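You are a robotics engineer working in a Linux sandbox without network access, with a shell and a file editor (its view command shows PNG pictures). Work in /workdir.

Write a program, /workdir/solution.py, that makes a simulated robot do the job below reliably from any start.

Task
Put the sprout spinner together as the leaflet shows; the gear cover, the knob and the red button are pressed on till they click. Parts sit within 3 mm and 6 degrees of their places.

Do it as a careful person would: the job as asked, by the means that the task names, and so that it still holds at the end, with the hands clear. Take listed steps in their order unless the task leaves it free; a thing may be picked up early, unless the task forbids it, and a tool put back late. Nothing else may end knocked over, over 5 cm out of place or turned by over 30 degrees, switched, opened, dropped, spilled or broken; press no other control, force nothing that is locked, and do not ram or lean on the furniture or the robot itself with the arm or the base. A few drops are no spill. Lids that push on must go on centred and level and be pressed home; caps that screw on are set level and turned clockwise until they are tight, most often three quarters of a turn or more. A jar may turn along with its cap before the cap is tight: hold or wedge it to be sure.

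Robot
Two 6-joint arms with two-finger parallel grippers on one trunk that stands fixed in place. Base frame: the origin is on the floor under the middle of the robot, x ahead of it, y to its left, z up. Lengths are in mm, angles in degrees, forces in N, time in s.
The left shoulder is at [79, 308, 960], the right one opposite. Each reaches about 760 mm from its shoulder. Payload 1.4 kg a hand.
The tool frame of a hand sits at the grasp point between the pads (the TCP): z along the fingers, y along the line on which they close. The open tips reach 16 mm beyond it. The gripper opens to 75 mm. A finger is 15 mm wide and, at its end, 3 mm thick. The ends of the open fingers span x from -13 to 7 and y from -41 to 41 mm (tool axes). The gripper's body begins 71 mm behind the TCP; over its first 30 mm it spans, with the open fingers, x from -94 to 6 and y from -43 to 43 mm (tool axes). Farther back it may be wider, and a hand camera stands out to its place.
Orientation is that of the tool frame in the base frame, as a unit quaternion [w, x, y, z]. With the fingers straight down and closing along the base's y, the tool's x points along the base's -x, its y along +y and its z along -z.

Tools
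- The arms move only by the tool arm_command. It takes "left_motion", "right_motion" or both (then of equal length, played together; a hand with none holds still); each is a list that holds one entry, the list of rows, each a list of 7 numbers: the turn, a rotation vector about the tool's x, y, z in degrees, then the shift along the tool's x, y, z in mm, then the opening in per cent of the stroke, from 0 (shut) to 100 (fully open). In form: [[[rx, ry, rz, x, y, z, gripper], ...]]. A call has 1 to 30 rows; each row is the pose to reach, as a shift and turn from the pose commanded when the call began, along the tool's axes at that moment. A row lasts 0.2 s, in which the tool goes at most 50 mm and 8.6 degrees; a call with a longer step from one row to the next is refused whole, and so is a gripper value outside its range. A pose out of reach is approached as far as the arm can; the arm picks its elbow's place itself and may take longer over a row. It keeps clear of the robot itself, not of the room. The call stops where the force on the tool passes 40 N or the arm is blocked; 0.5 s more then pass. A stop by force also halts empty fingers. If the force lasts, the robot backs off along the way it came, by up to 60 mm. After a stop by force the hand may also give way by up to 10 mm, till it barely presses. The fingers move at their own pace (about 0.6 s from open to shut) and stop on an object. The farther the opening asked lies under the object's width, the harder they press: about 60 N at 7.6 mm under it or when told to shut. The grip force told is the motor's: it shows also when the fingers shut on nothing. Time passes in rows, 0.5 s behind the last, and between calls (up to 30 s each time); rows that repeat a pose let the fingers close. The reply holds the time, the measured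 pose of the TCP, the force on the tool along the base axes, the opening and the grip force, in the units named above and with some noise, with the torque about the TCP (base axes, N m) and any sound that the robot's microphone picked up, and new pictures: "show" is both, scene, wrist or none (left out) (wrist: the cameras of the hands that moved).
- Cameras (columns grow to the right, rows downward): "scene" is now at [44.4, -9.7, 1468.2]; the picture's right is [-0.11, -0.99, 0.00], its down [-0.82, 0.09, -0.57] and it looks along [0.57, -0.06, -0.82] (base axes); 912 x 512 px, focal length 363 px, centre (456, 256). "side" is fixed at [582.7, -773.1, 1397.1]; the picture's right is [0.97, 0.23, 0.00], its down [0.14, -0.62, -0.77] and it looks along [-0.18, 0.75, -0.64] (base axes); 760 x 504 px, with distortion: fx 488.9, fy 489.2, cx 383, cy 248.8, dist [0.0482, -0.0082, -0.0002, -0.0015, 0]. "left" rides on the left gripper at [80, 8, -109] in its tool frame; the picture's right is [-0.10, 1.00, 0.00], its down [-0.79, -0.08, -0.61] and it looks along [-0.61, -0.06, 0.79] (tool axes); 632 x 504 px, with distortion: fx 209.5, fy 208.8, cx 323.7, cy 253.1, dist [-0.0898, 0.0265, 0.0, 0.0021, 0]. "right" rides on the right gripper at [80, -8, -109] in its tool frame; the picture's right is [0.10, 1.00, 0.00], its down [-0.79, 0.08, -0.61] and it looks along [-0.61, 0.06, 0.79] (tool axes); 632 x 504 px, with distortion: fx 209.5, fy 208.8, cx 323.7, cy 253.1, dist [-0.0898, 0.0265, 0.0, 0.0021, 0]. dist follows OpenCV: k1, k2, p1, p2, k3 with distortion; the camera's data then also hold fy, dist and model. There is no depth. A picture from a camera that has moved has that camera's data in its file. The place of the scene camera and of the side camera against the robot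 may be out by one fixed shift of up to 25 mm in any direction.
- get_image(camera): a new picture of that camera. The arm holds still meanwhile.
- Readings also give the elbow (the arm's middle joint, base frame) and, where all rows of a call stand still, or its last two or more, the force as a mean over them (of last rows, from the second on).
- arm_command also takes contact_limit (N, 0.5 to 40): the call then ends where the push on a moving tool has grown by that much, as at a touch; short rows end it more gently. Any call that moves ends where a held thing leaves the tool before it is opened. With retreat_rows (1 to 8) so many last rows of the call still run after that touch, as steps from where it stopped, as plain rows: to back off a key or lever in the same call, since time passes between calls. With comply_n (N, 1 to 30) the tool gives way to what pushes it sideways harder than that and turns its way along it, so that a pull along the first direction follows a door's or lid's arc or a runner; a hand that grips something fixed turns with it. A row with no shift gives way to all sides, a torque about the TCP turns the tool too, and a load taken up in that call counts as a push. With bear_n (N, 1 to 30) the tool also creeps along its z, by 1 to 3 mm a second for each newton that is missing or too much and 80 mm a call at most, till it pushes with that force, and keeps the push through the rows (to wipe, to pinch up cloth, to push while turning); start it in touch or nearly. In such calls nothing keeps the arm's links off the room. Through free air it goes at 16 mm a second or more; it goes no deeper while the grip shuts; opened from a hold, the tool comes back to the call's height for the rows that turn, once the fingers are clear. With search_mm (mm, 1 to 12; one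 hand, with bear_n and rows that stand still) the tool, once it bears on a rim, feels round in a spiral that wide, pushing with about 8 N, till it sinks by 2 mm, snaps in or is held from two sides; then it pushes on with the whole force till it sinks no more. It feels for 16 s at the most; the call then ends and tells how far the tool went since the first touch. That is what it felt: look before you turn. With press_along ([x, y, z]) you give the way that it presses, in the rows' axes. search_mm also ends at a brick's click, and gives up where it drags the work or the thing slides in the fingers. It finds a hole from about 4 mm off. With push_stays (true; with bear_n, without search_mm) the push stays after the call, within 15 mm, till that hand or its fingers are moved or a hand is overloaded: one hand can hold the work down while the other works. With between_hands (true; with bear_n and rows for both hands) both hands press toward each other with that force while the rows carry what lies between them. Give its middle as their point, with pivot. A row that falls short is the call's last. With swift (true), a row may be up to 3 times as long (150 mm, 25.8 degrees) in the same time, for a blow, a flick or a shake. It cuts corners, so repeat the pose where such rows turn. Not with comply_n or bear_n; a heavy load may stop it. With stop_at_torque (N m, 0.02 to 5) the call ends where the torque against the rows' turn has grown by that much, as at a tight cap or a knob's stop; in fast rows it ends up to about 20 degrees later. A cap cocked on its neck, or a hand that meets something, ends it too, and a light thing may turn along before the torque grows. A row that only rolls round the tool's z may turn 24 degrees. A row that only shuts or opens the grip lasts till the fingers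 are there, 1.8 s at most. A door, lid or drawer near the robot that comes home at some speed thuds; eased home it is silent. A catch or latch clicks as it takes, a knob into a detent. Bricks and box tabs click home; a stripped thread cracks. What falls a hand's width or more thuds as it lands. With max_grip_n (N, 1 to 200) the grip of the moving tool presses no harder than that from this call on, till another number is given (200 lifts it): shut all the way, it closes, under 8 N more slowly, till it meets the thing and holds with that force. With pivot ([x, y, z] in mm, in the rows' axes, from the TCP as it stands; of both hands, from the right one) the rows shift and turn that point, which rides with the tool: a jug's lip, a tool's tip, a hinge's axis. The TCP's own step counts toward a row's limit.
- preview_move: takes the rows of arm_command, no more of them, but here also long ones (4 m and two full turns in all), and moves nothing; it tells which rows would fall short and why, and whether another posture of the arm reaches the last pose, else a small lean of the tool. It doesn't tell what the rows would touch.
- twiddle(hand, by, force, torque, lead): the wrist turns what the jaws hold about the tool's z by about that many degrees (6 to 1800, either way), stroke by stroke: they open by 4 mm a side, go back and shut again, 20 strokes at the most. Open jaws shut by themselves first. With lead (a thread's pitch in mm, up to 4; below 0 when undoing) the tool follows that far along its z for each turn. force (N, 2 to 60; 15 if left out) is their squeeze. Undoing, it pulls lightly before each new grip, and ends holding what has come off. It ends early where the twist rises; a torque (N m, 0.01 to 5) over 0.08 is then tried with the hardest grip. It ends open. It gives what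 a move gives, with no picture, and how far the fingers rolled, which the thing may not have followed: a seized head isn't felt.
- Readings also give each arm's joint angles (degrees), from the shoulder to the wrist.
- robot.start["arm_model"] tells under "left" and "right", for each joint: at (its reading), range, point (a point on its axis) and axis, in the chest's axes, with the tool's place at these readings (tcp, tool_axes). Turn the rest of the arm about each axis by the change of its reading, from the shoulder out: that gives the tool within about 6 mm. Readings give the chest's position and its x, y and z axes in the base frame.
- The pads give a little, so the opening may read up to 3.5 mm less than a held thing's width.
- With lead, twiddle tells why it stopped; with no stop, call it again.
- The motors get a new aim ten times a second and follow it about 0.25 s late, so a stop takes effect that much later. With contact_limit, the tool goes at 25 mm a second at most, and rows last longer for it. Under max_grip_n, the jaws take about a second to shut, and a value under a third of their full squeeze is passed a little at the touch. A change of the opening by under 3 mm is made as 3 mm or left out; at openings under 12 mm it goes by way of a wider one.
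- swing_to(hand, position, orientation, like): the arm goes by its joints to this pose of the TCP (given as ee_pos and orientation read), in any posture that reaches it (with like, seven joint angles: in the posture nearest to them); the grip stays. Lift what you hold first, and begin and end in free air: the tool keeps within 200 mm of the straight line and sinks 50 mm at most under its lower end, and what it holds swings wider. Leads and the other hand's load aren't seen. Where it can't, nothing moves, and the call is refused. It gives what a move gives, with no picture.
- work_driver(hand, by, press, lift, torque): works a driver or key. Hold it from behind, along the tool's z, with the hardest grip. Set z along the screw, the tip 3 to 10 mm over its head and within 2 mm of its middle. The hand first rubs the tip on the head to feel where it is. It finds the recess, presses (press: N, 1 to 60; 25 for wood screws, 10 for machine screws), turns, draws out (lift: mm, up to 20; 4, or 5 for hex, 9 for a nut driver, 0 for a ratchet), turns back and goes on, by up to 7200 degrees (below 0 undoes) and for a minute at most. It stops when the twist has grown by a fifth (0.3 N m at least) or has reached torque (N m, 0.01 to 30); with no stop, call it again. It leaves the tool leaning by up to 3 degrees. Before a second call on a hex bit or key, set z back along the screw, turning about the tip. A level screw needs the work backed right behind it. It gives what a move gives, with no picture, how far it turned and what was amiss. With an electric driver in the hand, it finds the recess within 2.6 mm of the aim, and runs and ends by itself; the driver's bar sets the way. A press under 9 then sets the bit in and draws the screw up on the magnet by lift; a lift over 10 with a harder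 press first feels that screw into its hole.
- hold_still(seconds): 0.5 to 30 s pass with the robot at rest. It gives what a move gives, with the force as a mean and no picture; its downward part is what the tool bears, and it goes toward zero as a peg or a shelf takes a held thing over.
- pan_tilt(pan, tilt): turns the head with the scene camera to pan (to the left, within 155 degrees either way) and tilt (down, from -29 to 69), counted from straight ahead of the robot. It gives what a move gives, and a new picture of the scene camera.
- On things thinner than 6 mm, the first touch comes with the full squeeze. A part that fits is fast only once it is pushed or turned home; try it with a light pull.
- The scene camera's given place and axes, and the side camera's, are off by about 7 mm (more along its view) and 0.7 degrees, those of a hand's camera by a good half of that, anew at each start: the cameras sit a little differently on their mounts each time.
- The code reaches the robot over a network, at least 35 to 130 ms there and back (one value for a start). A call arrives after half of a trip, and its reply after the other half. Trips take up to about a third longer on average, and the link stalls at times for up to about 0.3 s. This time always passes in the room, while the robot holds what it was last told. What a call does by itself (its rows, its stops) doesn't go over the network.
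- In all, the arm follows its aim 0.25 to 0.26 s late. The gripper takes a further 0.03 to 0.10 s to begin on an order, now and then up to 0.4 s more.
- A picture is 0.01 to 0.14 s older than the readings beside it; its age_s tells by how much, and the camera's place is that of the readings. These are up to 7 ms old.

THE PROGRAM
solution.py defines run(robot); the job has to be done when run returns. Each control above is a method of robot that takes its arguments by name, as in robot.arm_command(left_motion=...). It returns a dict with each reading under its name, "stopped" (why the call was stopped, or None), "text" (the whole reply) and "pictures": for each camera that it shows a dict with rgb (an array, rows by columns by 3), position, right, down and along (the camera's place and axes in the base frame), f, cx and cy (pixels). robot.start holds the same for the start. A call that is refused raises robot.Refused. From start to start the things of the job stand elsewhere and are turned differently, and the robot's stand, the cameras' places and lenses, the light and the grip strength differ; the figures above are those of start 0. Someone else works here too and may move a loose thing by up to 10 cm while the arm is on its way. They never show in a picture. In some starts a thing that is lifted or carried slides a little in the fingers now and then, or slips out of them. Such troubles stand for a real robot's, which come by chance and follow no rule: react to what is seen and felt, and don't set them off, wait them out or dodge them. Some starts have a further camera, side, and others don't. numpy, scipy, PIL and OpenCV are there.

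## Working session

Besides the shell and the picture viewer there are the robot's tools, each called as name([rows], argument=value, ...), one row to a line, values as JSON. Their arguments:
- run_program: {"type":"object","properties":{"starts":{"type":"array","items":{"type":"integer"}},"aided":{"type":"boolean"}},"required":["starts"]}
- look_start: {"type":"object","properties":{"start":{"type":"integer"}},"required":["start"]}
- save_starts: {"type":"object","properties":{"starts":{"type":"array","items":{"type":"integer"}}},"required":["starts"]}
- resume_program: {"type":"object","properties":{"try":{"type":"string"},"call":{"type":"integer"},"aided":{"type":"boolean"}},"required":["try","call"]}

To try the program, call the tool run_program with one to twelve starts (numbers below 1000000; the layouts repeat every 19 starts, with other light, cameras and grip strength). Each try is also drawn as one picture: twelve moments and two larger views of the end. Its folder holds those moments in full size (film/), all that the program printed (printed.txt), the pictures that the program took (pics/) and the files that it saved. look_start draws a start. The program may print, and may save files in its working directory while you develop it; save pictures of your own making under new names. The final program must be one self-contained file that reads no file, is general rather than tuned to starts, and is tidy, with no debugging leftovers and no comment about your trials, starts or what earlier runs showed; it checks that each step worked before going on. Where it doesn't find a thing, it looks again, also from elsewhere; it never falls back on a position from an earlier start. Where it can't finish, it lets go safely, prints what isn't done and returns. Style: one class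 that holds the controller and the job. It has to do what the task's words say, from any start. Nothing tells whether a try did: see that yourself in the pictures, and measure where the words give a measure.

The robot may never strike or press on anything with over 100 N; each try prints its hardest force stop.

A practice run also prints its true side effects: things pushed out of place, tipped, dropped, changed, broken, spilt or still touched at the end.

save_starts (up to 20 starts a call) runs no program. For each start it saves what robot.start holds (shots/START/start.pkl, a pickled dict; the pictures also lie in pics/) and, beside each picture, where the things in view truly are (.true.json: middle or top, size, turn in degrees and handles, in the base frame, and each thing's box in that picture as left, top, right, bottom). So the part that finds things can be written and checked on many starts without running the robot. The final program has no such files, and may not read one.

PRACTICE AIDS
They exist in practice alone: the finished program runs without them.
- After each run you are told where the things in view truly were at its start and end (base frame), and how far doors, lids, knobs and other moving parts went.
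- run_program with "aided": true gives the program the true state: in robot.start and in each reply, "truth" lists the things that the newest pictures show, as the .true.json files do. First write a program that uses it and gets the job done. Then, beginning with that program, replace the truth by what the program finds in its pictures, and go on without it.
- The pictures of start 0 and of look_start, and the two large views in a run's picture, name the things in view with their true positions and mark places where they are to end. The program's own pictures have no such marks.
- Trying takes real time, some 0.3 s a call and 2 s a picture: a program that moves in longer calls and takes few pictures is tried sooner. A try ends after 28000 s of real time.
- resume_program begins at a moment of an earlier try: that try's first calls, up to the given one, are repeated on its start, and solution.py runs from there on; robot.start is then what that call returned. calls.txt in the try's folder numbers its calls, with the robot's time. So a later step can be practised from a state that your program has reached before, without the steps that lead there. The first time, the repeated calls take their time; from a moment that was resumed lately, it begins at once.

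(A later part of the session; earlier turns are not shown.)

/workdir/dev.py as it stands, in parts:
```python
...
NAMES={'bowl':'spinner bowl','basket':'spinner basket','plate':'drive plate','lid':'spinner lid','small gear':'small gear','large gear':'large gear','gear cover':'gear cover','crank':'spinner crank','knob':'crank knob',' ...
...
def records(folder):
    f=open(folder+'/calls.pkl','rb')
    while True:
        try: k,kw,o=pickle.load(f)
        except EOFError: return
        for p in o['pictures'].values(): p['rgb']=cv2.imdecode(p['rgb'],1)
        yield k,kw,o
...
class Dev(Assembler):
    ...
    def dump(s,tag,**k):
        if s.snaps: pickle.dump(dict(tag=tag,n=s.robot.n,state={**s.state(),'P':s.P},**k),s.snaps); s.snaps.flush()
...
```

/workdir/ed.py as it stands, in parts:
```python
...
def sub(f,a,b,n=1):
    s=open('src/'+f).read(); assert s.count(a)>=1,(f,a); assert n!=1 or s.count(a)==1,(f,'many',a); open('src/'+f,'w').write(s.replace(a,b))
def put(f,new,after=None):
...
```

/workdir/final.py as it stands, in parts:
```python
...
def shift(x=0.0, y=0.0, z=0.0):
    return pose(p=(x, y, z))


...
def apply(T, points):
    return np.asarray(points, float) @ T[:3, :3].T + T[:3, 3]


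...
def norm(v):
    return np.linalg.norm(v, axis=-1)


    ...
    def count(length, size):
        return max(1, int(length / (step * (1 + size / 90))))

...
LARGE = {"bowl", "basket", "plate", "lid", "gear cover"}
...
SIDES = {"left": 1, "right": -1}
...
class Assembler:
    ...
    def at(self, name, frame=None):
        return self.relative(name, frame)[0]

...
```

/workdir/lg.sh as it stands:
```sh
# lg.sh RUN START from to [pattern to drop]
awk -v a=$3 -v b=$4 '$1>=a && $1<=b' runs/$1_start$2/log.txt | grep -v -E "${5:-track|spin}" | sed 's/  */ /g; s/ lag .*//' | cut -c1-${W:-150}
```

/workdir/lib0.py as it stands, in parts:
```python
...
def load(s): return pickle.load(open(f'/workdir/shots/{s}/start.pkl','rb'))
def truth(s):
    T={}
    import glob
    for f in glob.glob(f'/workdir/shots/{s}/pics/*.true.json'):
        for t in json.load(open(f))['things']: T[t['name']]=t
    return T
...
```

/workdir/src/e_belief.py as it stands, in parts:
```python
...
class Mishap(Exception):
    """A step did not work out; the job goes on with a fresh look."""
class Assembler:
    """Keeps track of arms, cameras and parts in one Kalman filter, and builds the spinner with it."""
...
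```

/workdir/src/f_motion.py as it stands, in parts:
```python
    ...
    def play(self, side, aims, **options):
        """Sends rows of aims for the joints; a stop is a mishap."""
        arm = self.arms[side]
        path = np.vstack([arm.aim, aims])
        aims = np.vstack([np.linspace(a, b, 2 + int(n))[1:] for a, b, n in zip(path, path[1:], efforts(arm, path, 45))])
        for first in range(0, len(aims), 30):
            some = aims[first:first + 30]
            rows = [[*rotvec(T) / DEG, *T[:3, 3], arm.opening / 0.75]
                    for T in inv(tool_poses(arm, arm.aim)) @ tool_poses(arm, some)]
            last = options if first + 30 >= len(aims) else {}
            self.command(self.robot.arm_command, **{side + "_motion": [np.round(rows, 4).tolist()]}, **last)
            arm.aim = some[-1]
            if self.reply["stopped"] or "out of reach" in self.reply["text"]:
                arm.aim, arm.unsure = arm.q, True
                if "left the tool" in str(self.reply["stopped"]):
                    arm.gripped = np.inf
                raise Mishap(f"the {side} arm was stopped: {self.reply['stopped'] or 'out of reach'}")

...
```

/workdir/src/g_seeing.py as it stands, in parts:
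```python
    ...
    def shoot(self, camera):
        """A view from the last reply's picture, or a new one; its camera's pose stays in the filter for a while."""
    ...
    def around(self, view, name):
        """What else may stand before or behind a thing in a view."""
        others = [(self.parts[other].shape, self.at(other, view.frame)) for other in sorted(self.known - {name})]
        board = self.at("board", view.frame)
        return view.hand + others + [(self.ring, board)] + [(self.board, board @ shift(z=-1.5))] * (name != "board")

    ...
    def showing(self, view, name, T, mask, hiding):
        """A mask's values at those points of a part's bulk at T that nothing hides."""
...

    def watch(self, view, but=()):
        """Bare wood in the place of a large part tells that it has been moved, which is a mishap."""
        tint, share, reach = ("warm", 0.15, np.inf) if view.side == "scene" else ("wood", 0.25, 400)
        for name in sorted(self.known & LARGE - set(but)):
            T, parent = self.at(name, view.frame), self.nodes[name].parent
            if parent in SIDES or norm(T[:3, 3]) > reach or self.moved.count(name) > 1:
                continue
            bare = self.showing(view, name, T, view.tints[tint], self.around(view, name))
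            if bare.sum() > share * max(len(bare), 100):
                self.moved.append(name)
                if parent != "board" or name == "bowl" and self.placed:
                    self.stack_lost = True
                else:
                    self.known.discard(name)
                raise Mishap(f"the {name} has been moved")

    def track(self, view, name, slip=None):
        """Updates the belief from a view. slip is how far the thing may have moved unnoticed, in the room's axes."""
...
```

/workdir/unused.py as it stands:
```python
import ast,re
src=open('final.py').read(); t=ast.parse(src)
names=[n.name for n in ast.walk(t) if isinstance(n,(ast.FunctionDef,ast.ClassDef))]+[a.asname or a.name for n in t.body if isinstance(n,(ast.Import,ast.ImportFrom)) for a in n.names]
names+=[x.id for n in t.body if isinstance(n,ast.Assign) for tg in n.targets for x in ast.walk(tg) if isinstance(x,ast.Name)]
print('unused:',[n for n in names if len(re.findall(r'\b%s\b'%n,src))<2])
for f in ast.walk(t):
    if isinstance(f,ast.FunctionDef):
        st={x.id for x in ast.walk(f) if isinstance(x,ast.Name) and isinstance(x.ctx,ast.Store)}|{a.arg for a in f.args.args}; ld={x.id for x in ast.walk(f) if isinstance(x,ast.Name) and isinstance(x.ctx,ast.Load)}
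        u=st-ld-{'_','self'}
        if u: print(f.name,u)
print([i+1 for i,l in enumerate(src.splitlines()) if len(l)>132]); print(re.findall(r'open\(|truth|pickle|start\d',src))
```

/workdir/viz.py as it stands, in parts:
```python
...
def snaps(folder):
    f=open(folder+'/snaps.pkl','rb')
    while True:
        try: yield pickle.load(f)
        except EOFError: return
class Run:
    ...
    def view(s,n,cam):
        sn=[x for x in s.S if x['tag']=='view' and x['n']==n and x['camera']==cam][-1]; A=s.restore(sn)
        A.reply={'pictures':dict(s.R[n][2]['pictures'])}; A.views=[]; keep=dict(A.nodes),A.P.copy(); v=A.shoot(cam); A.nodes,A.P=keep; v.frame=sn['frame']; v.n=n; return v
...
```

```bash
cd /workdir && cat > tbare2.py <<'EOF'
"bare share in recorded views (as watch computes it)"
from viz import *
import glob
folders=sorted(sum([glob.glob(f'runs/{r}_start*') for r in sys.argv[2:]],[]))[int(sys.argv[1])::2]; rows=[]
for folder in folders:
    f=open(folder+'/calls.pkl','rb'); R=[]
    while True:
        try: R.append(pickle.load(f))
        except EOFError: break
    A=Assembler(Record(start=next(records(folder))[2])); truth={}; upto=0
    for sn in snaps(folder):
        if sn['tag']!='view' or sn['n']<14 or sn['camera']!='scene': continue
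        for k in range(upto,sn['n']+1):
            for t in R[k][2].get('truth') or []: truth[t['name']]=t
        upto=sn['n']
        for k,v in copy.deepcopy(sn['state']).items(): setattr(A,k,v)
        p=dict(R[sn['n']][2]['pictures'][sn['camera']]); p['rgb']=cv2.imdecode(p['rgb'],1); A.reply={'pictures':{sn['camera']:p}}; A.views=[]
        v=A.shoot(sn['camera'])
        for name in A.known&LARGE:
            if A.nodes[name].parent not in SIDES and NAMES[name] in truth:
                X=apply(A.at(name),A.parts[name].cloud); c=(X.min(0)+X.max(0))/2
                def b():
                    x=A.showing(v,name,A.at(name,v.frame),v.tints['warm'],A.around(v,name)); return x.sum()/max(len(x),100)
                b0=b(); root=name if A.nodes[name].parent=='board' else 'bowl'; node=A.nodes[root]; was=node.value; sh=[]
                for t in np.random.rand(2)*6.28:
                    node.value=shift(55*np.cos(t),55*np.sin(t))@was
                    if (abs(node.value[:2,3])<BOARD[:2]-45).all(): sh.append(b())
                node.value=was
                rows.append((folder[5:],sn['n'],name,len(A.placed) if root=='bowl' else -1,b0,norm((c-truth[NAMES[name]]['centre'])[:2]),sh))
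pickle.dump(rows,open(f'bare{sys.argv[1]}.pkl','wb'))
EOF
(python tbare2.py 0 024 & python tbare2.py 1 024; wait); python - <<'EOF'
import pickle,numpy as np
R=sum([pickle.load(open(f'/workdir/bare{i}.pkl','rb')) for i in (0,1)],[])
for key in sorted({(r[2],min(r[3],3)) for r in R}):
    Q=[r for r in R if (r[2],min(r[3],3))==key and r[5]<25]; a=np.array([r[4] for r in Q]); b=np.array(sum([r[6] for r in Q],[]))
    if len(a) and len(b): print(key,len(a),np.round(np.percentile(a,[50,90,100]),2),'| shifted',np.round(np.percentile(b,[10,25,50]),2),'hit %.2f'%(b>.15).mean())
print([(r[0],r[1],r[2],round(r[4],2),round(r[5])) for r in R if r[4]>.1])
EOF
```

```text
('basket', -1) 44 [0. 0. 0.] | shifted [0.01 0.16 0.35] hit 0.75
('basket', 1) 8 [0. 0. 0.] | shifted [0.2  0.24 0.32] hit 0.90
('basket', 2) 11 [0. 0. 0.] | shifted [0.   0.04 0.1 ] hit 0.42
('basket', 3) 56 [0.   0.01 0.01] | shifted [0.   0.   0.02] hit 0.16
('bowl', 0) 36 [0.02 0.03 0.04] | shifted [0.01 0.1  0.32] hit 0.71
('bowl', 1) 8 [0.12 0.13 0.13] | shifted [0.24 0.24 0.3 ] hit 1.00
('bowl', 2) 11 [0.13 0.14 0.15] | shifted [0.18 0.24 0.26] hit 0.93
('bowl', 3) 56 [0.11 0.14 0.14] | shifted [0.03 0.06 0.14] hit 0.45
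('gear cover', -1) 87 [0.   0.01 0.02] | shifted [0.45 0.62 0.7 ] hit 0.96
('gear cover', 3) 24 [0. 0. 0.] | shifted [0.05 0.23 0.41] hit 0.78
('lid', -1) 63 [0.03 0.05 0.06] | shifted [0.01 0.19 0.34] hit 0.80
('lid', 3) 56 [0.   0.01 0.01] | shifted [0.34 0.36 0.38] hit 1.00
('plate', -1) 52 [0.01 0.01 0.02] | shifted [0.   0.03 0.44] hit 0.68
('plate', 2) 11 [0. 0. 0.] | shifted [0.29 0.32 0.33] hit 1.00
('plate', 3) 56 [0. 0. 0.] | shifted [0. 0. 0.] hit 0.00
[('024_start84', 127, 'bowl', np.float32(0.12), 2), ('024_start84', 129, 'bowl', np.float32(0.12), 2), ('024_start84', 159, 'bowl', np.float32(0.11), 2), ('024_start84', 161, 'bowl', np.float32(0.11), 2), ('024_start96', 100, 'bowl', np.float32(0.13), 10), ('024_start96', 102, 'bowl', np.float32(0.12), 10), ('024_start96', 131, 'bowl', np.float32(0.13), 10), ('024_start96', 133, 'bowl', np.float32(0.15), 10), ('024_start96', 137, 'bowl', np.float32(0.13), 10), ('024_start96', 142, 'bowl', np.float32(0.12), 9), ('024_start96', 144, 'bowl', np.float32(0.14), 9), ('024_start96', 190, 'bowl', np.float32(0.13), 9), ('024_start96', 192, 'bowl', np.float32(0.13), 9), ('024_start96', 221, 'bowl', np.float32(0.13), 9), ('024_start96', 223, 'bowl', np.float32(0.13), 9), ('024_start96', 263, 'bowl', np.float32(0.12), 9), ('024_start96', 265, 'bowl', np.float32(0.13), 9), ('024_start96', 277, 'bowl', np.float32(0.13), 9), ('024_start96', 278, 'bowl', np.float32(0.12), 9), ('024_start96', 288, 'bowl', np.float32(0.13), 9), ('024_start96', 289, 'bowl', np.float32(0.13), 9), ('024_start96', 335, 'bowl', np.float32(0.12), 9), ('024_start96', 336, 'bowl', np.float32(0.13), 9), ('024_start96', 380, 'bowl', np.float32(0.12), 10), ('024_start96', 382, 'bowl', np.float32(0.13), 10), ('024_start96', 428, 'bowl', np.float32(0.12), 10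), ('024_start96', 430, 'bowl', np.float32(0.13), 10), ('024_start88', 16, 'basket', np.float32(0.49), 79), ('024_start88', 16, 'bowl', np.float32(0.41), 101), ('024_start88', 16, 'lid', np.float32(0.52), 75), ('024_start88', 16, 'gear cover', np.float32(0.93), 79), ('024_start88', 87, 'bowl', np.float32(0.11), 5), ('024_start88', 89, 'bowl', np.float32(0.11), 5), ('024_start88', 119, 'bowl', np.float32(0.11), 5), ('024_start88', 121, 'bowl', np.float32(0.11), 5), ('024_start88', 164, 'bowl', np.float32(0.11), 6), ('024_start88', 166, 'bowl', np.float32(0.11), 6), ('024_start88', 204, 'bowl', np.float32(0.11), 5), ('024_start88', 206, 'bowl', np.float32(0.11), 5), ('024_start88', 247, 'bowl', np.float32(0.11), 5), ('024_start88', 248, 'bowl', np.float32(0.11), 5), ('024_start88', 303, 'bowl', np.float32(0.1), 5), ('024_start88', 304, 'bowl', np.float32(0.11), 5), ('024_start88', 335, 'bowl', np.float32(0.1), 5), ('024_start88', 336, 'bowl', np.float32(0.11), 5), ('024_start88', 375, 'bowl', np.float32(0.11), 6), ('024_start88', 376, 'bowl', np.float32(0.1), 6), ('024_start98', 121, 'bowl', np.float32(0.13), 15), ('024_start98', 123, 'bowl', np.float32(0.13), 15), ('024_start98', 160, 'bowl', np.float32(0.13), 14), ('024_start98', 162, 'bowl', np.float32(0.14), 14), ('024_start98', 198, 'bowl', np.float32(0.13), 15), ('024_start98', 200, 'bowl', np.float32(0.12), 15), ('024_start98', 238, 'bowl', np.float32(0.14), 15), ('024_start98', 240, 'bowl', np.float32(0.14), 15), ('024_start98', 276, 'bowl', np.float32(0.12), 15), ('024_start98', 277, 'bowl', np.float32(0.12), 15), ('024_start98', 342, 'bowl', np.float32(0.13), 14), ('024_start98', 344, 'bowl', np.float32(0.13), 14), ('024_start98', 386, 'bowl', np.float32(0.14), 14), ('024_start98', 388, 'bowl', np.float32(0.14),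 14), ('024_start98', 416, 'bowl', np.float32(0.14), 14), ('024_start98', 418, 'bowl', np.float32(0.14), 14)]
```

```bash
cd /workdir && cat > e2.py <<'EOF'
from ed import *
put('g_seeing.py','''
    def watch(self, view, but=()):
        """Bare wood in the place of a large part tells that it has been moved, which is a mishap."""
        tint, share, reach = ("warm", 0.17, np.inf) if view.side == "scene" else ("wood", 0.25, 400)
        for name in sorted(self.known & LARGE - {*but, *["bowl"] * bool(self.placed)}):
            T, parent = self.at(name, view.frame), self.nodes[name].parent
            if parent in SIDES or norm(T[:3, 3]) > reach or self.moved.count(name) > 1:
                continue
            bare = self.showing(view, name, T, view.tints[tint], self.around(view, name))
            if bare.sum() > share * max(len(bare), 100):
                self.moved.append(name)
                if parent == "board":
                    self.known.discard(name)
                else:
                    self.stack_lost = True
                raise Mishap(f"the {name} has been moved")
''')
sub('f_motion.py','''        arm = self.arms[side]
        if arm.force[2] > 4 or norm(arm.force) > 14:
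''','''        arm = self.arms[side]
        if arm.force[2] > 4 and self.at(side, "board")[2, 3] < 250 or norm(arm.force) > 14:
''')
EOF
python e2.py && python build.py && python unused.py && bash smoke.sh | head -1; rm -rf src_024; cp -r src src_024; du -sh runs; df -h . | tail -1
```

```text
2089 lines; longest 132
unused: ['__init__']
[]
[]
ended 15 swing_to
12G	runs
/dev/vda        252G   15G   67G  18% /
```

run_program(starts=[95,97,99,100,101,102,104,105,106,108,110,112], aided=true)

```text
start 95: the program ran to its end; ended at 1054 s after 411 calls; force stops 0; side effects: none; picture: runs/025_start95/film.png
truly, at the start (base frame, mm): spinner bowl middle [589.0, -30.0, 799.0], turned 6.0 degrees; spinner basket middle [644.0, 160.0, 783.0], turned -90.0 degrees; drive plate middle [564.0, 300.0, 765.0], turned -90.0 degrees; spinner lid middle [620.0, -340.0, 763.0], turned 81.0 degrees; small gear middle [445.0, -163.0, 766.0], turned 157.0 degrees; large gear middle [479.0, -242.0, 771.0], turned -70.0 degrees; spinner crank middle [451.0, -334.0, 767.0], turned 52.0 degrees; gear cover middle [451.0, 188.0, 763.0], turned 103.0 degrees; crank knob middle [471.0, -428.0, 769.0], turned -27.0 degrees; brake button middle [470.0, 308.0, 763.0], turned -70.0 degrees; door lever middle [289.0, 622.0, 1021.0], turned to -0.0 degrees (shut 0.0, open 40.0); door middle [0.0, 622.0, 999.0], turned to 0.0 degrees (shut 0.0, open 100.0)
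truly, at the end (base frame, mm): spinner bowl middle [483.0, 3.0, 799.0], turned -13.0 degrees; spinner basket middle [483.0, 3.0, 790.0], turned 178.0 degrees; drive plate middle [484.0, 4.0, 820.0], turned -103.0 degrees; spinner lid middle [484.0, 3.0, 839.0], turned -13.0 degrees; small gear middle [484.0, 3.0, 833.0], turned -103.0 degrees; large gear middle [515.0, -5.0, 851.0], turned -104.0 degrees; spinner crank middle [494.0, 1.0, 866.0], turned 165.0 degrees; gear cover middle [505.0, -2.0, 844.0], turned -13.0 degrees; crank knob middle [471.0, 7.0, 876.0], turned 40.0 degrees; brake button middle [438.0, 13.0, 844.0], turned -11.0 degrees; door lever middle [289.0, 622.0, 1021.0], turned to -0.0 degrees (shut 0.0, open 40.0)
truly, parts that move: door lever turns from 0 (shut) to 40 (open) degrees: -0 at the start, -0 to -0 on the way, -0 at the end; door turns from 0 (shut) to 100 (open) degrees: 0 at the start, 0 to 0 on the way, 0 at the end
placed 9 calls 411

start 97: the program ran to its end; ended at 1324 s after 501 calls; force stops 0; side effects: none; picture: runs/025_start97/film.png
truly, at the start (base frame, mm): spinner bowl middle [524.0, -30.0, 799.0], turned -90.0 degrees; spinner basket middle [544.0, 160.0, 783.0], turned -90.0 degrees; drive plate middle [525.0, 348.0, 765.0], turned -128.0 degrees; spinner lid middle [529.0, -265.0, 763.0], turned -90.0 degrees; small gear middle [358.0, 123.0, 766.0], turned -57.0 degrees; large gear middle [403.0, -244.0, 771.0], turned -14.0 degrees; spinner crank middle [354.0, -347.0, 767.0], turned 171.0 degrees; gear cover middle [388.0, -27.0, 763.0], turned 9.0 degrees; crank knob middle [480.0, -407.0, 769.0], turned 13.0 degrees; brake button middle [390.0, 300.0, 763.0], turned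 -23.0 degrees; door lever middle [189.0, 622.0, 1021.0], turned to -0.0 degrees (shut 0.0, open 40.0); spinner board middle [474.0, -30.0, 755.0], turned -90.0 degrees; door middle [-100.0, 622.0, 999.0], turned to 0.0 degrees (shut 0.0, open 100.0); checked napkin middle [520.0, -542.0, 761.0], its own corners [[527.0, -497.0, 741.0], [417.0, -520.0, 742.0], [545.0, -550.0, 780.0], [609.0, -596.0, 741.0]], 27% lying open
truly, at the end (base frame, mm): spinner bowl middle [396.0, -46.0, 799.0], turned -15.0 degrees; spinner basket middle [396.0, -47.0, 790.0], turned -133.0 degrees; drive plate middle [395.0, -47.0, 820.0], turned 75.0 degrees; spinner lid middle [395.0, -46.0, 839.0], turned -15.0 degrees; large gear middle [426.0, -54.0, 851.0], turned 72.0 degrees; spinner crank middle [405.0, -48.0, 866.0], turned 162.0 degrees; gear cover middle [417.0, -52.0, 844.0], turned -15.0 degrees; crank knob middle [382.0, -41.0, 876.0], turned 171.0 degrees; brake button middle [350.0, -33.0, 844.0], turned -38.0 degrees; door lever middle [189.0, 622.0, 1021.0], turned to -0.0 degrees (shut 0.0, open 40.0); checked napkin middle [520.0, -542.0, 761.0], its own corners [[527.0, -497.0, 741.0], [417.0, -520.0, 742.0], [545.0, -550.0, 780.0], [609.0, -596.0, 741.0]], 27% lying open
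truly, parts that move: door lever turns from 0 (shut) to 40 (open) degrees: -0 at the start, -0 to -0 on the way, -0 at the end; door turns from 0 (shut) to 100 (open) degrees: 0 at the start, 0 to 0 on the way, 0 at the end
150 the lid is no longer where it was
151 the lid has been moved
394 the button is not in the hand as it should be
427 the button is not in the hand as it should be
463 the button is not in the hand as it should be
placed 9 calls 501

start 99: the program ran to its end; ended at 1096 s after 431 calls; force stops 0; side effects: none; picture: runs/025_start99/film.png
truly, at the start (base frame, mm): spinner bowl middle [598.0, -35.0, 799.0], turned -24.0 degrees; spinner basket middle [651.0, 200.0, 783.0], turned -82.0 degrees; drive plate middle [562.0, 367.0, 765.0], turned 3.0 degrees; spinner lid middle [629.0, -265.0, 763.0], turned -90.0 degrees; small gear middle [449.0, 38.0, 766.0], turned 133.0 degrees; large gear middle [454.0, -276.0, 771.0], turned -62.0 degrees; spinner crank middle [444.0, -429.0, 767.0], turned 175.0 degrees; gear cover middle [497.0, 137.0, 763.0], turned -164.0 degrees; crank knob middle [555.0, -396.0, 769.0], turned 20.0 degrees; brake button middle [498.0, 261.0, 763.0], turned 8.0 degrees; door lever middle [289.0, 622.0, 1021.0], turned to -0.0 degrees (shut 0.0, open 40.0); door middle [0.0, 622.0, 999.0], turned to 0.0 degrees (shut 0.0, open 100.0); checked napkin middle [620.0, -542.0, 761.0], its own corners [[627.0, -497.0, 741.0], [517.0, -520.0, 742.0], [645.0, -550.0, 780.0], [709.0, -596.0, 741.0]], 27% lying open
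truly, at the end (base frame, mm): spinner bowl middle [505.0, -3.0, 799.0], turned -28.0 degrees; spinner basket middle [505.0, -4.0, 790.0], turned -157.0 degrees; drive plate middle [505.0, -3.0, 820.0], turned -122.0 degrees; spinner lid middle [504.0, -3.0, 839.0], turned -28.0 degrees; small gear middle [505.0, -3.0, 834.0], turned 66.0 degrees; large gear middle [533.0, -19.0, 851.0], turned -26.0 degrees; spinner crank middle [513.0, -9.0, 866.0], turned 153.0 degrees; gear cover middle [524.0, -14.0, 844.0], turned -28.0 degrees; crank knob middle [491.0, 2.0, 876.0], turned 86.0 degrees; brake button middle [463.0, 19.0, 844.0], turned 63.0 degrees; door lever middle [289.0, 622.0, 1021.0], turned to -0.0 degrees (shut 0.0, open 40.0)
truly, parts that move: door lever turns from 0 (shut) to 40 (open) degrees: -0 at the start, -0 to -0 on the way, -0 at the end; door turns from 0 (shut) to 100 (open) degrees: 0 at the start, 0 to 0 on the way, 0 at the end
81 the right arm was stopped: stopped in row 9 (right hand): the held thing left the tool; the commanded pose is now the measured one
placed 9 calls 431

start 100: the program ran to its end; ended at 1250 s after 495 calls; force stops 0; side effects: none; picture: runs/025_start100/film.png
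truly, at the start (base frame, mm): spinner bowl middle [571.0, -46.0, 799.0], turned -90.0 degrees; spinner basket middle [590.0, 144.0, 783.0], turned -90.0 degrees; drive plate middle [524.0, 312.0, 765.0], turned -89.0 degrees; spinner lid middle [594.0, -311.0, 763.0], turned 90.0 degrees; small gear middle [514.0, -176.0, 766.0], turned 34.0 degrees; large gear middle [463.0, -265.0, 771.0], turned 47.0 degrees; spinner crank middle [403.0, -354.0, 767.0], turned -152.0 degrees; gear cover middle [399.0, -9.0, 763.0], turned -30.0 degrees; crank knob middle [470.0, -395.0, 769.0], turned 132.0 degrees; brake button middle [400.0, 262.0, 763.0], turned 45.0 degrees; door lever middle [239.0, 622.0, 1021.0], turned to -0.0 degrees (shut 0.0, open 40.0); spinner board middle [521.0, -46.0, 755.0], turned -90.0 degrees; door middle [-50.0, 622.0, 999.0], turned to 0.0 degrees (shut 0.0, open 100.0)
truly, at the end (base frame, mm): spinner bowl middle [440.0, -13.0, 799.0], turned -31.0 degrees; spinner basket middle [440.0, -13.0, 790.0], turned 180.0 degrees; drive plate middle [441.0, -12.0, 820.0], turned 163.0 degrees; spinner lid middle [441.0, -13.0, 839.0], turned -31.0 degrees; small gear middle [440.0, -12.0, 833.0], turned -112.0 degrees; large gear middle [469.0, -29.0, 851.0], turned -122.0 degrees; spinner crank middle [450.0, -17.0, 866.0], turned 149.0 degrees; gear cover middle [459.0, -24.0, 844.0], turned -30.0 degrees; crank knob middle [429.0, -5.0, 876.0], turned -109.0 degrees; brake button middle [400.0, 11.0, 844.0], turned 97.0 degrees; door lever middle [239.0, 622.0, 1021.0], turned to -0.0 degrees (shut 0.0, open 40.0); checked napkin middle [570.0, -542.0, 761.0], its own corners [[577.0, -497.0, 741.0], [467.0, -520.0, 742.0], [595.0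, -550.0, 780.0], [659.0, -596.0, 741.0]], 27% lying open
truly, parts that move: door lever turns from 0 (shut) to 40 (open) degrees: -0 at the start, -0 to -0 on the way, -0 at the end; door turns from 0 (shut) to 100 (open) degrees: 0 at the start, 0 to 0 on the way, 0 at the end
placed 9 calls 495

start 101: the program ran to its end; ended at 1464 s after 508 calls; force stops 0; side effects: none; picture: runs/025_start101/film.png
truly, at the start (base frame, mm): spinner bowl middle [574.0, -30.0, 799.0], turned -90.0 degrees; spinner basket middle [608.0, 153.0, 783.0], turned 95.0 degrees; drive plate middle [544.0, 394.0, 760.0], turned 56.0 degrees; spinner lid middle [579.0, -265.0, 763.0], turned -90.0 degrees; small gear middle [419.0, 98.0, 766.0], turned -156.0 degrees; large gear middle [439.0, -230.0, 771.0], turned -90.0 degrees; spinner crank middle [439.0, -321.0, 767.0], turned -90.0 degrees; gear cover middle [442.0, -75.0, 763.0], turned -6.0 degrees; crank knob middle [508.0, -417.0, 769.0], turned 138.0 degrees; brake button middle [654.0, 254.0, 763.0], turned 5.0 degrees; door lever middle [239.0, 622.0, 1021.0], turned to -0.0 degrees (shut 0.0, open 40.0); spinner board middle [524.0, -30.0, 755.0], turned -90.0 degrees; door middle [-50.0, 622.0, 999.0], turned to 0.0 degrees (shut 0.0, open 100.0)
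truly, at the end (base frame, mm): spinner bowl middle [462.0, 22.0, 799.0], turned -65.0 degrees; spinner basket middle [462.0, 21.0, 790.0], turned 16.0 degrees; drive plate middle [462.0, 21.0, 820.0], turned -66.0 degrees; spinner lid middle [462.0, 22.0, 839.0], turned -65.0 degrees; small gear middle [462.0, 22.0, 833.0], turned -156.0 degrees; large gear middle [476.0, -7.0, 851.0], turned -154.0 degrees; spinner crank middle [203.0, -26.0, 57.0], turned -42.0 degrees; gear cover middle [472.0, 2.0, 844.0], turned -64.0 degrees; crank knob middle [508.0, -417.0, 769.0], turned 138.0 degrees; brake button middle [654.0, 254.0, 763.0], turned 5.0 degrees; spinner board middle [524.0, -30.0, 755.0], turned -90.0 degrees; door lever middle [239.0, 622.0, 1021.0], turned to -0.0 degrees (shut 0.0, open 40.0); checked napkin middle [570.0, -542.0, 761.0], its own corners [[577.0, -497.0, 741.0], [467.0, -520.0, 742.0], [595.0, -550.0, 780.0], [659.0, -596.0, 741.0]], 27% lying open
truly, parts that move: door lever turns from 0 (shut) to 40 (open) degrees: -0 at the start, -0 to -0 on the way, -0 at the end; door turns from 0 (shut) to 100 (open) degrees: 0 at the start, 0 to 0 on the way, 0 at the end
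294 the right arm was stopped: stopped in row 1 (right hand): the held thing left the tool; the commanded pose is now the measured one
295 the lid has been moved
328 the crank is not to be seen
348 the crank is not to be seen
368 the crank is not to be seen
388 the crank is not to be seen
408 the crank is not to be seen
428 the crank is not to be seen
448 the crank is not to be seen
468 the crank is not to be seen
488 the crank is not to be seen
508 the crank is not to be seen
placed 6 calls 508

start 102: the program ran to its end; ended at 1072 s after 421 calls; force stops 0; side effects: none; picture: runs/025_start102/film.png
truly, at the start (base frame, mm): spinner bowl middle [574.0, 20.0, 799.0], turned -90.0 degrees; spinner basket middle [570.0, 208.0, 783.0], turned -6.0 degrees; drive plate middle [478.0, 383.0, 765.0], turned 23.0 degrees; spinner lid middle [579.0, -215.0, 763.0], turned -90.0 degrees; small gear middle [376.0, -219.0, 766.0], turned 60.0 degrees; large gear middle [439.0, -180.0, 771.0], turned -90.0 degrees; spinner crank middle [464.0, -256.0, 767.0], turned 60.0 degrees; gear cover middle [414.0, 8.0, 763.0], turned 12.0 degrees; crank knob middle [479.0, -319.0, 769.0], turned 94.0 degrees; brake button middle [604.0, 385.0, 763.0], turned 179.0 degrees; spinner board middle [524.0, 20.0, 755.0], turned -90.0 degrees; checked napkin middle [570.0, -492.0, 761.0], its own corners [[577.0, -447.0, 741.0], [467.0, -470.0, 742.0], [595.0, -500.0, 780.0], [659.0, -546.0, 741.0]], 27% lying open
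truly, at the end (base frame, mm): spinner bowl middle [446.0, -9.0, 799.0], turned -77.0 degrees; spinner basket middle [446.0, -10.0, 790.0], turned 158.0 degrees; drive plate middle [447.0, -9.0, 820.0], turned -166.0 degrees; spinner lid middle [446.0, -10.0, 839.0], turned -77.0 degrees; small gear middle [447.0, -9.0, 833.0], turned 14.0 degrees; large gear middle [454.0, -41.0, 851.0], turned -165.0 degrees; spinner crank middle [449.0, -20.0, 866.0], turned 105.0 degrees; gear cover middle [451.0, -31.0, 844.0], turned -78.0 degrees; crank knob middle [442.0, 3.0, 876.0], turned 177.0 degrees; brake button middle [436.0, 36.0, 844.0], turned 141.0 degrees; door lever middle [239.0, 672.0, 1021.0], turned to -0.0 degrees (shut 0.0, open 40.0); checked napkin middle [570.0, -492.0, 761.0], its own corners [[577.0, -447.0, 741.0], [467.0, -470.0, 742.0], [595.0, -500.0, 780.0], [659.0, -546.0, 741.0]], 27% lying open
truly, parts that move: door lever turns from 0 (shut) to 40 (open) degrees: -0 at the start, -0 to -0 on the way, -0 at the end
placed 9 calls 421

start 104: the program ran to its end; ended at 940 s after 367 calls; force stops 0; side effects: none; picture: runs/025_start104/film.png
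truly, at the start (base frame, mm): spinner bowl middle [574.0, -80.0, 799.0], turned -90.0 degrees; spinner basket middle [594.0, 110.0, 783.0], turned -90.0 degrees; drive plate middle [490.0, 312.0, 765.0], turned -25.0 degrees; spinner lid middle [579.0, -315.0, 763.0], turned -90.0 degrees; small gear middle [377.0, -238.0, 766.0], turned -143.0 degrees; large gear middle [455.0, -284.0, 771.0], turned 113.0 degrees; spinner crank middle [416.0, -440.0, 767.0], turned -163.0 degrees; gear cover middle [394.0, -19.0, 763.0], turned -95.0 degrees; crank knob middle [410.0, -511.0, 753.0], turned 149.0 degrees; brake button middle [605.0, 211.0, 763.0], turned -71.0 degrees; door lever middle [239.0, 572.0, 1021.0], turned to -0.0 degrees (shut 0.0, open 40.0); spinner board middle [524.0, -80.0, 755.0], turned -90.0 degrees; door middle [-50.0, 572.0, 999.0], turned to 0.0 degrees (shut 0.0, open 100.0)
truly, at the end (base frame, mm): spinner bowl middle [445.0, 0.0, 799.0], turned -32.0 degrees; spinner basket middle [445.0, 0.0, 790.0], turned -166.0 degrees; drive plate middle [445.0, 0.0, 820.0], turned -111.0 degrees; spinner lid middle [445.0, -1.0, 839.0], turned -32.0 degrees; small gear middle [445.0, 0.0, 833.0], turned -107.0 degrees; large gear middle [472.0, -18.0, 851.0], turned 147.0 degrees; spinner crank middle [454.0, -6.0, 866.0], turned 147.0 degrees; gear cover middle [463.0, -12.0, 844.0], turned -32.0 degrees; crank knob middle [433.0, 7.0, 876.0], turned -66.0 degrees; brake button middle [405.0, 25.0, 844.0], turned -118.0 degrees; door lever middle [239.0, 572.0, 1021.0], turned to -0.0 degrees (shut 0.0, open 40.0)
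truly, parts that move: door lever turns from 0 (shut) to 40 (open) degrees: -0 at the start, -0 to -0 on the way, -0 at the end; door turns from 0 (shut) to 100 (open) degrees: 0 at the start, 0 to 0 on the way, 0 at the end
placed 9 calls 367

start 105: the program ran to its end; ended at 1136 s after 440 calls; force stops 0; side effects: none; picture: runs/025_start105/film.png
truly, at the start (base frame, mm): spinner bowl middle [572.0, 27.0, 799.0], turned -80.0 degrees; spinner basket middle [644.0, 210.0, 783.0], turned -90.0 degrees; drive plate middle [475.0, 343.0, 765.0], turned 13.0 degrees; spinner lid middle [629.0, -215.0, 763.0], turned -90.0 degrees; small gear middle [447.0, -100.0, 766.0], turned -14.0 degrees; large gear middle [486.0, -250.0, 771.0], turned -60.0 degrees; spinner crank middle [556.0, -356.0, 767.0], turned -9.0 degrees; gear cover middle [470.0, 206.0, 763.0], turned 85.0 degrees; crank knob middle [464.0, -371.0, 769.0], turned -2.0 degrees; brake button middle [660.0, 387.0, 763.0], turned 44.0 degrees; door lever middle [289.0, 672.0, 1021.0], turned to -0.0 degrees (shut 0.0, open 40.0); door middle [0.0, 672.0, 999.0], turned to 0.0 degrees (shut 0.0, open 100.0); checked napkin middle [620.0, -492.0, 761.0], its own corners [[627.0, -447.0, 741.0], [517.0, -470.0, 742.0], [645.0, -500.0, 780.0], [709.0, -546.0, 741.0]], 27% lying open
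truly, at the end (base frame, mm): spinner bowl middle [497.0, -3.0, 799.0], turned -45.0 degrees; spinner basket middle [497.0, -4.0, 790.0], turned -166.0 degrees; drive plate middle [497.0, -3.0, 820.0], turned 69.0 degrees; spinner lid middle [496.0, -3.0, 839.0], turned -45.0 degrees; small gear middle [497.0, -3.0, 834.0], turned -14.0 degrees; large gear middle [519.0, -26.0, 851.0], turned -45.0 degrees; spinner crank middle [504.0, -10.0, 866.0], turned 134.0 degrees; gear cover middle [512.0, -19.0, 844.0], turned -44.0 degrees; crank knob middle [487.0, 7.0, 876.0], turned 89.0 degrees; brake button middle [463.0, 30.0, 844.0], turned -16.0 degrees; door lever middle [289.0, 672.0, 1021.0], turned to -0.0 degrees (shut 0.0, open 40.0); checked napkin middle [620.0, -492.0, 761.0], its own corners [[627.0, -447.0, 741.0], [517.0, -470.0, 742.0], [645.0, -500.0, 780.0], [709.0, -546.0, 741.0]], 27% lying open
truly, parts that move: door lever turns from 0 (shut) to 40 (open) degrees: -0 at the start, -0 to -0 on the way, -0 at the end; door turns from 0 (shut) to 100 (open) degrees: 0 at the start, 0 to 0 on the way, 0 at the end
placed 9 calls 440

start 106: the program ran to its end; ended at 1181 s after 463 calls; force stops 0; side effects: none; picture: runs/025_start106/film.png
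truly, at the start (base frame, mm): spinner bowl middle [624.0, 20.0, 799.0], turned -90.0 degrees; spinner basket middle [602.0, 205.0, 783.0], turned 10.0 degrees; drive plate middle [527.0, 386.0, 765.0], turned -49.0 degrees; spinner lid middle [629.0, -215.0, 763.0], turned -90.0 degrees; small gear middle [459.0, -20.0, 766.0], turned -116.0 degrees; large gear middle [508.0, -182.0, 771.0], turned -134.0 degrees; spinner crank middle [477.0, -243.0, 767.0], turned -5.0 degrees; gear cover middle [467.0, 86.0, 763.0], turned -18.0 degrees; crank knob middle [461.0, -414.0, 753.0], turned -58.0 degrees; brake button middle [657.0, 331.0, 763.0], turned 45.0 degrees; door lever middle [289.0, 672.0, 1021.0], turned to -0.0 degrees (shut 0.0, open 40.0); door middle [0.0, 672.0, 999.0], turned to 0.0 degrees (shut 0.0, open 100.0); spinner board middle [574.0, 20.0, 755.0], turned -90.0 degrees
truly, at the end (base frame, mm): spinner bowl middle [496.0, 1.0, 799.0], turned -30.0 degrees; spinner basket middle [496.0, 0.0, 790.0], turned -56.0 degrees; drive plate middle [496.0, 0.0, 820.0], turned -123.0 degrees; spinner lid middle [496.0, 0.0, 839.0], turned -30.0 degrees; small gear middle [496.0, 0.0, 833.0], turned -31.0 degrees; large gear middle [524.0, -16.0, 851.0], turned 150.0 degrees; spinner crank middle [505.0, -5.0, 866.0], turned 150.0 degrees; gear cover middle [515.0, -11.0, 844.0], turned -30.0 degrees; crank knob middle [484.0, 7.0, 876.0], turned 30.0 degrees; brake button middle [456.0, 24.0, 844.0], turned 20.0 degrees; door lever middle [289.0, 672.0, 1021.0], turned to -0.0 degrees (shut 0.0, open 40.0); checked napkin middle [620.0, -492.0, 761.0], its own corners [[627.0, -447.0, 741.0], [517.0, -470.0, 742.0], [645.0, -500.0, 780.0], [709.0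, -546.0, 741.0]], 27% lying open
truly, parts that move: door lever turns from 0 (shut) to 40 (open) degrees: -0 at the start, -0 to -0 on the way, -0 at the end; door turns from 0 (shut) to 100 (open) degrees: 0 at the start, 0 to 0 on the way, 0 at the end
placed 9 calls 463

start 108: the program ran to its end; ended at 1062 s after 405 calls; force stops 0; side effects: none; picture: runs/025_start108/film.png
truly, at the start (base frame, mm): spinner bowl middle [624.0, 20.0, 799.0], turned -90.0 degrees; spinner basket middle [644.0, 210.0, 783.0], turned -90.0 degrees; drive plate middle [531.0, 406.0, 765.0], turned -7.0 degrees; spinner lid middle [629.0, -215.0, 763.0], turned -90.0 degrees; small gear middle [439.0, -398.0, 750.0], turned -149.0 degrees; large gear middle [457.0, -185.0, 771.0], turned 19.0 degrees; spinner crank middle [472.0, -272.0, 767.0], turned 25.0 degrees; gear cover middle [478.0, -36.0, 763.0], turned -14.0 degrees; crank knob middle [531.0, -347.0, 769.0], turned 51.0 degrees; brake button middle [695.0, 308.0, 763.0], turned 82.0 degrees; door lever middle [289.0, 672.0, 1021.0], turned to -0.0 degrees (shut 0.0, open 40.0); door middle [0.0, 672.0, 999.0], turned to 0.0 degrees (shut 0.0, open 100.0)
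truly, at the end (base frame, mm): spinner bowl middle [483.0, -13.0, 799.0], turned -45.0 degrees; spinner basket middle [484.0, -13.0, 790.0], turned -165.0 degrees; drive plate middle [483.0, -13.0, 820.0], turned -48.0 degrees; spinner lid middle [484.0, -13.0, 839.0], turned -45.0 degrees; small gear middle [483.0, -13.0, 833.0], turned -45.0 degrees; large gear middle [506.0, -36.0, 851.0], turned -45.0 degrees; spinner crank middle [490.0, -21.0, 866.0], turned 136.0 degrees; gear cover middle [499.0, -29.0, 844.0], turned -45.0 degrees; crank knob middle [473.0, -4.0, 876.0], turned 161.0 degrees; brake button middle [450.0, 20.0, 844.0], turned 52.0 degrees; door lever middle [289.0, 672.0, 1021.0], turned to -0.0 degrees (shut 0.0, open 40.0); checked napkin middle [620.0, -492.0, 761.0], its own corners [[627.0, -447.0, 741.0], [517.0, -470.0, 742.0], [645.0, -500.0, 780.0], [709.0, -546.0, 741.0]], 27% lying open
truly, parts that move: door lever turns from 0 (shut) to 40 (open) degrees: -0 at the start, -0 to -0 on the way, -0 at the end; door turns from 0 (shut) to 100 (open) degrees: 0 at the start, 0 to 0 on the way, 0 at the end
placed 9 calls 405

start 110: the program ran to its end; ended at 1100 s after 417 calls; force stops 0; side effects: none; picture: runs/025_start110/film.png
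truly, at the start (base frame, mm): spinner bowl middle [524.0, 20.0, 799.0], turned -90.0 degrees; spinner basket middle [544.0, 210.0, 783.0], turned -90.0 degrees; drive plate middle [470.0, 435.0, 762.0], turned 97.0 degrees; spinner lid middle [521.0, -273.0, 763.0], turned 99.0 degrees; small gear middle [352.0, 136.0, 766.0], turned -46.0 degrees; large gear middle [383.0, -439.0, 755.0], turned -94.0 degrees; spinner crank middle [389.0, -271.0, 767.0], turned -90.0 degrees; gear cover middle [379.0, 33.0, 763.0], turned -142.0 degrees; crank knob middle [365.0, -359.0, 769.0], turned 134.0 degrees; brake button middle [362.0, 330.0, 763.0], turned 55.0 degrees; spinner board middle [474.0, 20.0, 755.0], turned -90.0 degrees
truly, at the end (base frame, mm): spinner bowl middle [419.0, -24.0, 799.0], turned -59.0 degrees; spinner basket middle [419.0, -23.0, 790.0], turned 57.0 degrees; drive plate middle [419.0, -23.0, 820.0], turned 30.0 degrees; spinner lid middle [420.0, -23.0, 839.0], turned -59.0 degrees; small gear middle [419.0, -23.0, 834.0], turned -143.0 degrees; large gear middle [436.0, -51.0, 851.0], turned 122.0 degrees; spinner crank middle [425.0, -33.0, 866.0], turned 121.0 degrees; gear cover middle [431.0, -42.0, 844.0], turned -59.0 degrees; crank knob middle [412.0, -12.0, 876.0], turned -124.0 degrees; brake button middle [396.0, 17.0, 844.0], turned 66.0 degrees; door lever middle [189.0, 672.0, 1021.0], turned to -0.0 degrees (shut 0.0, open 40.0); checked napkin middle [528.0, -496.0, 758.0], its own corners [[521.0, -435.0, 741.0], [418.0, -459.0, 745.0], [537.0, -497.0, 770.0], [609.0, -546.0, 741.0]], 27% lying open
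truly, parts that move: door lever turns from 0 (shut) to 40 (open) degrees: -0 at the start, -0 to -0 on the way, -0 at the end
19 the gear cover is no longer where it was
20 the gear cover has been moved
placed 9 calls 417

start 112: the program ran to its end; ended at 1257 s after 487 calls; force stops 0; side effects: none; picture: runs/025_start112/film.png
truly, at the start (base frame, mm): spinner bowl middle [624.0, 20.0, 799.0], turned -90.0 degrees; spinner basket middle [644.0, 210.0, 783.0], turned -90.0 degrees; drive plate middle [494.0, 429.0, 763.0], turned -178.0 degrees; spinner lid middle [629.0, -215.0, 763.0], turned -90.0 degrees; small gear middle [484.0, -78.0, 766.0], turned 155.0 degrees; large gear middle [484.0, -230.0, 771.0], turned 9.0 degrees; spinner crank middle [516.0, -411.0, 749.0], turned -11.0 degrees; gear cover middle [474.0, 128.0, 763.0], turned -145.0 degrees; crank knob middle [521.0, -314.0, 769.0], turned 9.0 degrees; brake button middle [658.0, 378.0, 763.0], turned -22.0 degrees; door lever middle [289.0, 672.0, 1021.0], turned to -0.0 degrees (shut 0.0, open 40.0); door middle [0.0, 672.0, 999.0], turned to 0.0 degrees (shut 0.0, open 100.0); spinner board middle [574.0, 20.0, 755.0], turned -90.0 degrees
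truly, at the end (base frame, mm): spinner bowl middle [483.0, 0.0, 799.0], turned -75.0 degrees; spinner basket middle [484.0, -1.0, 790.0], turned -169.0 degrees; drive plate middle [484.0, -1.0, 820.0], turned 106.0 degrees; spinner lid middle [483.0, -1.0, 839.0], turned -75.0 degrees; small gear middle [483.0, -1.0, 833.0], turned 107.0 degrees; large gear middle [492.0, -31.0, 851.0], turned 103.0 degrees; spinner crank middle [487.0, -10.0, 866.0], turned 104.0 degrees; gear cover middle [489.0, -22.0, 844.0], turned -75.0 degrees; crank knob middle [481.0, 14.0, 876.0], turned 84.0 degrees; brake button middle [471.0, 45.0, 844.0], turned -89.0 degrees; door lever middle [289.0, 672.0, 1021.0], turned to -0.0 degrees (shut 0.0, open 40.0); checked napkin middle [619.0, -492.0, 759.0], its own corners [[627.0, -448.0, 745.0], [517.0, -470.0, 742.0], [644.0, -499.0, 779.0], [710.0, -546.0, 741.0]], 27% lying open
truly, parts that move: door lever turns from 0 (shut) to 40 (open) degrees: -0 at the start, -0 to -0 on the way, -0 at the end; door turns from 0 (shut) to 100 (open) degrees: 0 at the start, 0 to 0 on the way, 0 at the end
placed 9 calls 487
```

```bash
cd /workdir; bash lg.sh 025 101 255 312 | head -90
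```

```text
255 glide 20.9 went 14.8 over -6.2 F [ 0.4 0.3 -0.6] 
255 load gear cover True [-1.9 0.2 -1.4 -0.1 -0.2 0.6] w 56.6 
255 INSERT gear cover
256 load gear cover True [-1.8 0.1 -1.3 -0.1 -0.3 0.4] w 56.6 (-2.4 -0.6 37.5 y0.4 t0.5)
262 settle 6 miss 0.31 dz -0.3
263 load gear cover True [-1.8 0.1 -1.3 -0.1 -0.4 0.4] w 56.6 (-0.0 0.0 20.4 y0.2 t0.1)
264 glide -7.4 went -10.1 over -2.7 F [-3.1 1.7 -1.3] (-1.8 -0.6 10.3 y0.2 t0.4)
265 glide -5.0 went 0.3 over 2.6 F [ 0.1 0.2 -0.2] (0.2 0.3 10.6 y0.2 t0.3)
266 glide -5.0 went -5.3 over 2.3 F [ 1.4 -0.9 0.3] (0.3 0.2 5.4 y0.2 t0.3)
267 glide -5.0 went -0.5 over 6.8 F [ 2.3 -1.1 3.6] (1.0 0.3 4.9 y0.2 t0.5)
268 glide -3.0 went -0.3 over 9.5 F [ 0.9 -0.5 3.4] (1.2 0.5 4.6 y0.2 t0.7)
269 load gear cover True [-2. 0.1 -1.2 -0.1 -0.1 0.3] w 56.6 (1.6 0.4 5.2 y0.3 t0.6)
270 press 6 [] over 3.7 (0.8 0.4 -0.7 y0.6 t0.3)
271 glide -5.0 went -0.3 over 8.4 F [ 1.7 -1.1 3.2] (1.2 0.2 -1.0 y0.6 t0.4)
272 load gear cover True [-1.8 0.2 -1.2 0.1 -0.2 0.3] w 56.6 (2.0 0.1 -1.1 y0.4 t0.5)
273 press 9 [] over 8.9 (2.3 -0.6 -0.5 y0.4 t0.7)
274 press 15 [] over 8.7 (2.2 -0.4 -0.8 y0.3 t1.0)
275 !! None ['heard: snap']
275 press 21 ['gear cover'] over 6.9 (1.3 1.5 -2.5 y0.6 t0.6)
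275 WORK gear cover 0 True 12 h -2.5
276 glide 4.4 went 0.2 over 2.7 F [-2.4 2.3 -0.2] (2.4 0.5 -2.4 y0.5 t0.4)
277 grip 65.6 w 65.5 f 0.1
278 glide 33.4 went 27.6 over -3.4 F [-0.4 0.2 -0.7] 
278 FIT crank
281 IDENT crank 0.87 (446.2 -298.4 754.9 y-89.9 t0.0) 0.7s
283 square large gear [ 0. 81.82 -81.82 65.45] [0.2 0.18 0.17 0.17] (464.7 -34.1 835.3 y27.1 t0.1)
283 PLAN crank right cost 0.7 pitch 20/20 yaw 75/-78 w 24.0 to (464.7 -34.1 854.9 y117.1 t0.1) 0.5s
283 TAKE crank
288 settle 2 miss 0.66 dz 2.4
290 glide -18.1 went -18.7 over -0.6 F [-1.5 -0.6 0.2] 
290 descend left -1.4
291 grip 0 w 22.2 f 55.3
292 glide 20.5 went 14.2 over -6.8 F [-0.3 -0.2 -1.1] 
292 load crank True [ 1. -0. -1.5 -0.3 0.1 0.5] w 22.2 
292 INSERT crank
294 !! stopped in row 1 (right hand): the held thing left the tool; the commanded pose is now the measured one ['heard: thud, thud', 'stopped in row 1
294 >>> the right arm was stopped: stopped in row 1 (right hand): the held thing left the tool; the commanded pose is now the measured one
295 >>> the lid has been moved
295 STACK
296 regain [0. 0. 0. 0. 0. 0.] [ 0.07 -0.02 0.01 0.01 0.01 -0.09]
301 spot lid [455. 40. 839.]
303 STACK found (467.0 24.8 755.8 y-64.2 t0.0)
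305 grip 16.0 w 16.0 f 0.0
306 glide 29.5 went 31.1 over 0.1 F [-1.1 0.6 -0.6] 
306 FIT crank
309 IDENT crank 0 0.1s
311 spot crank None
312 spot crank None
```

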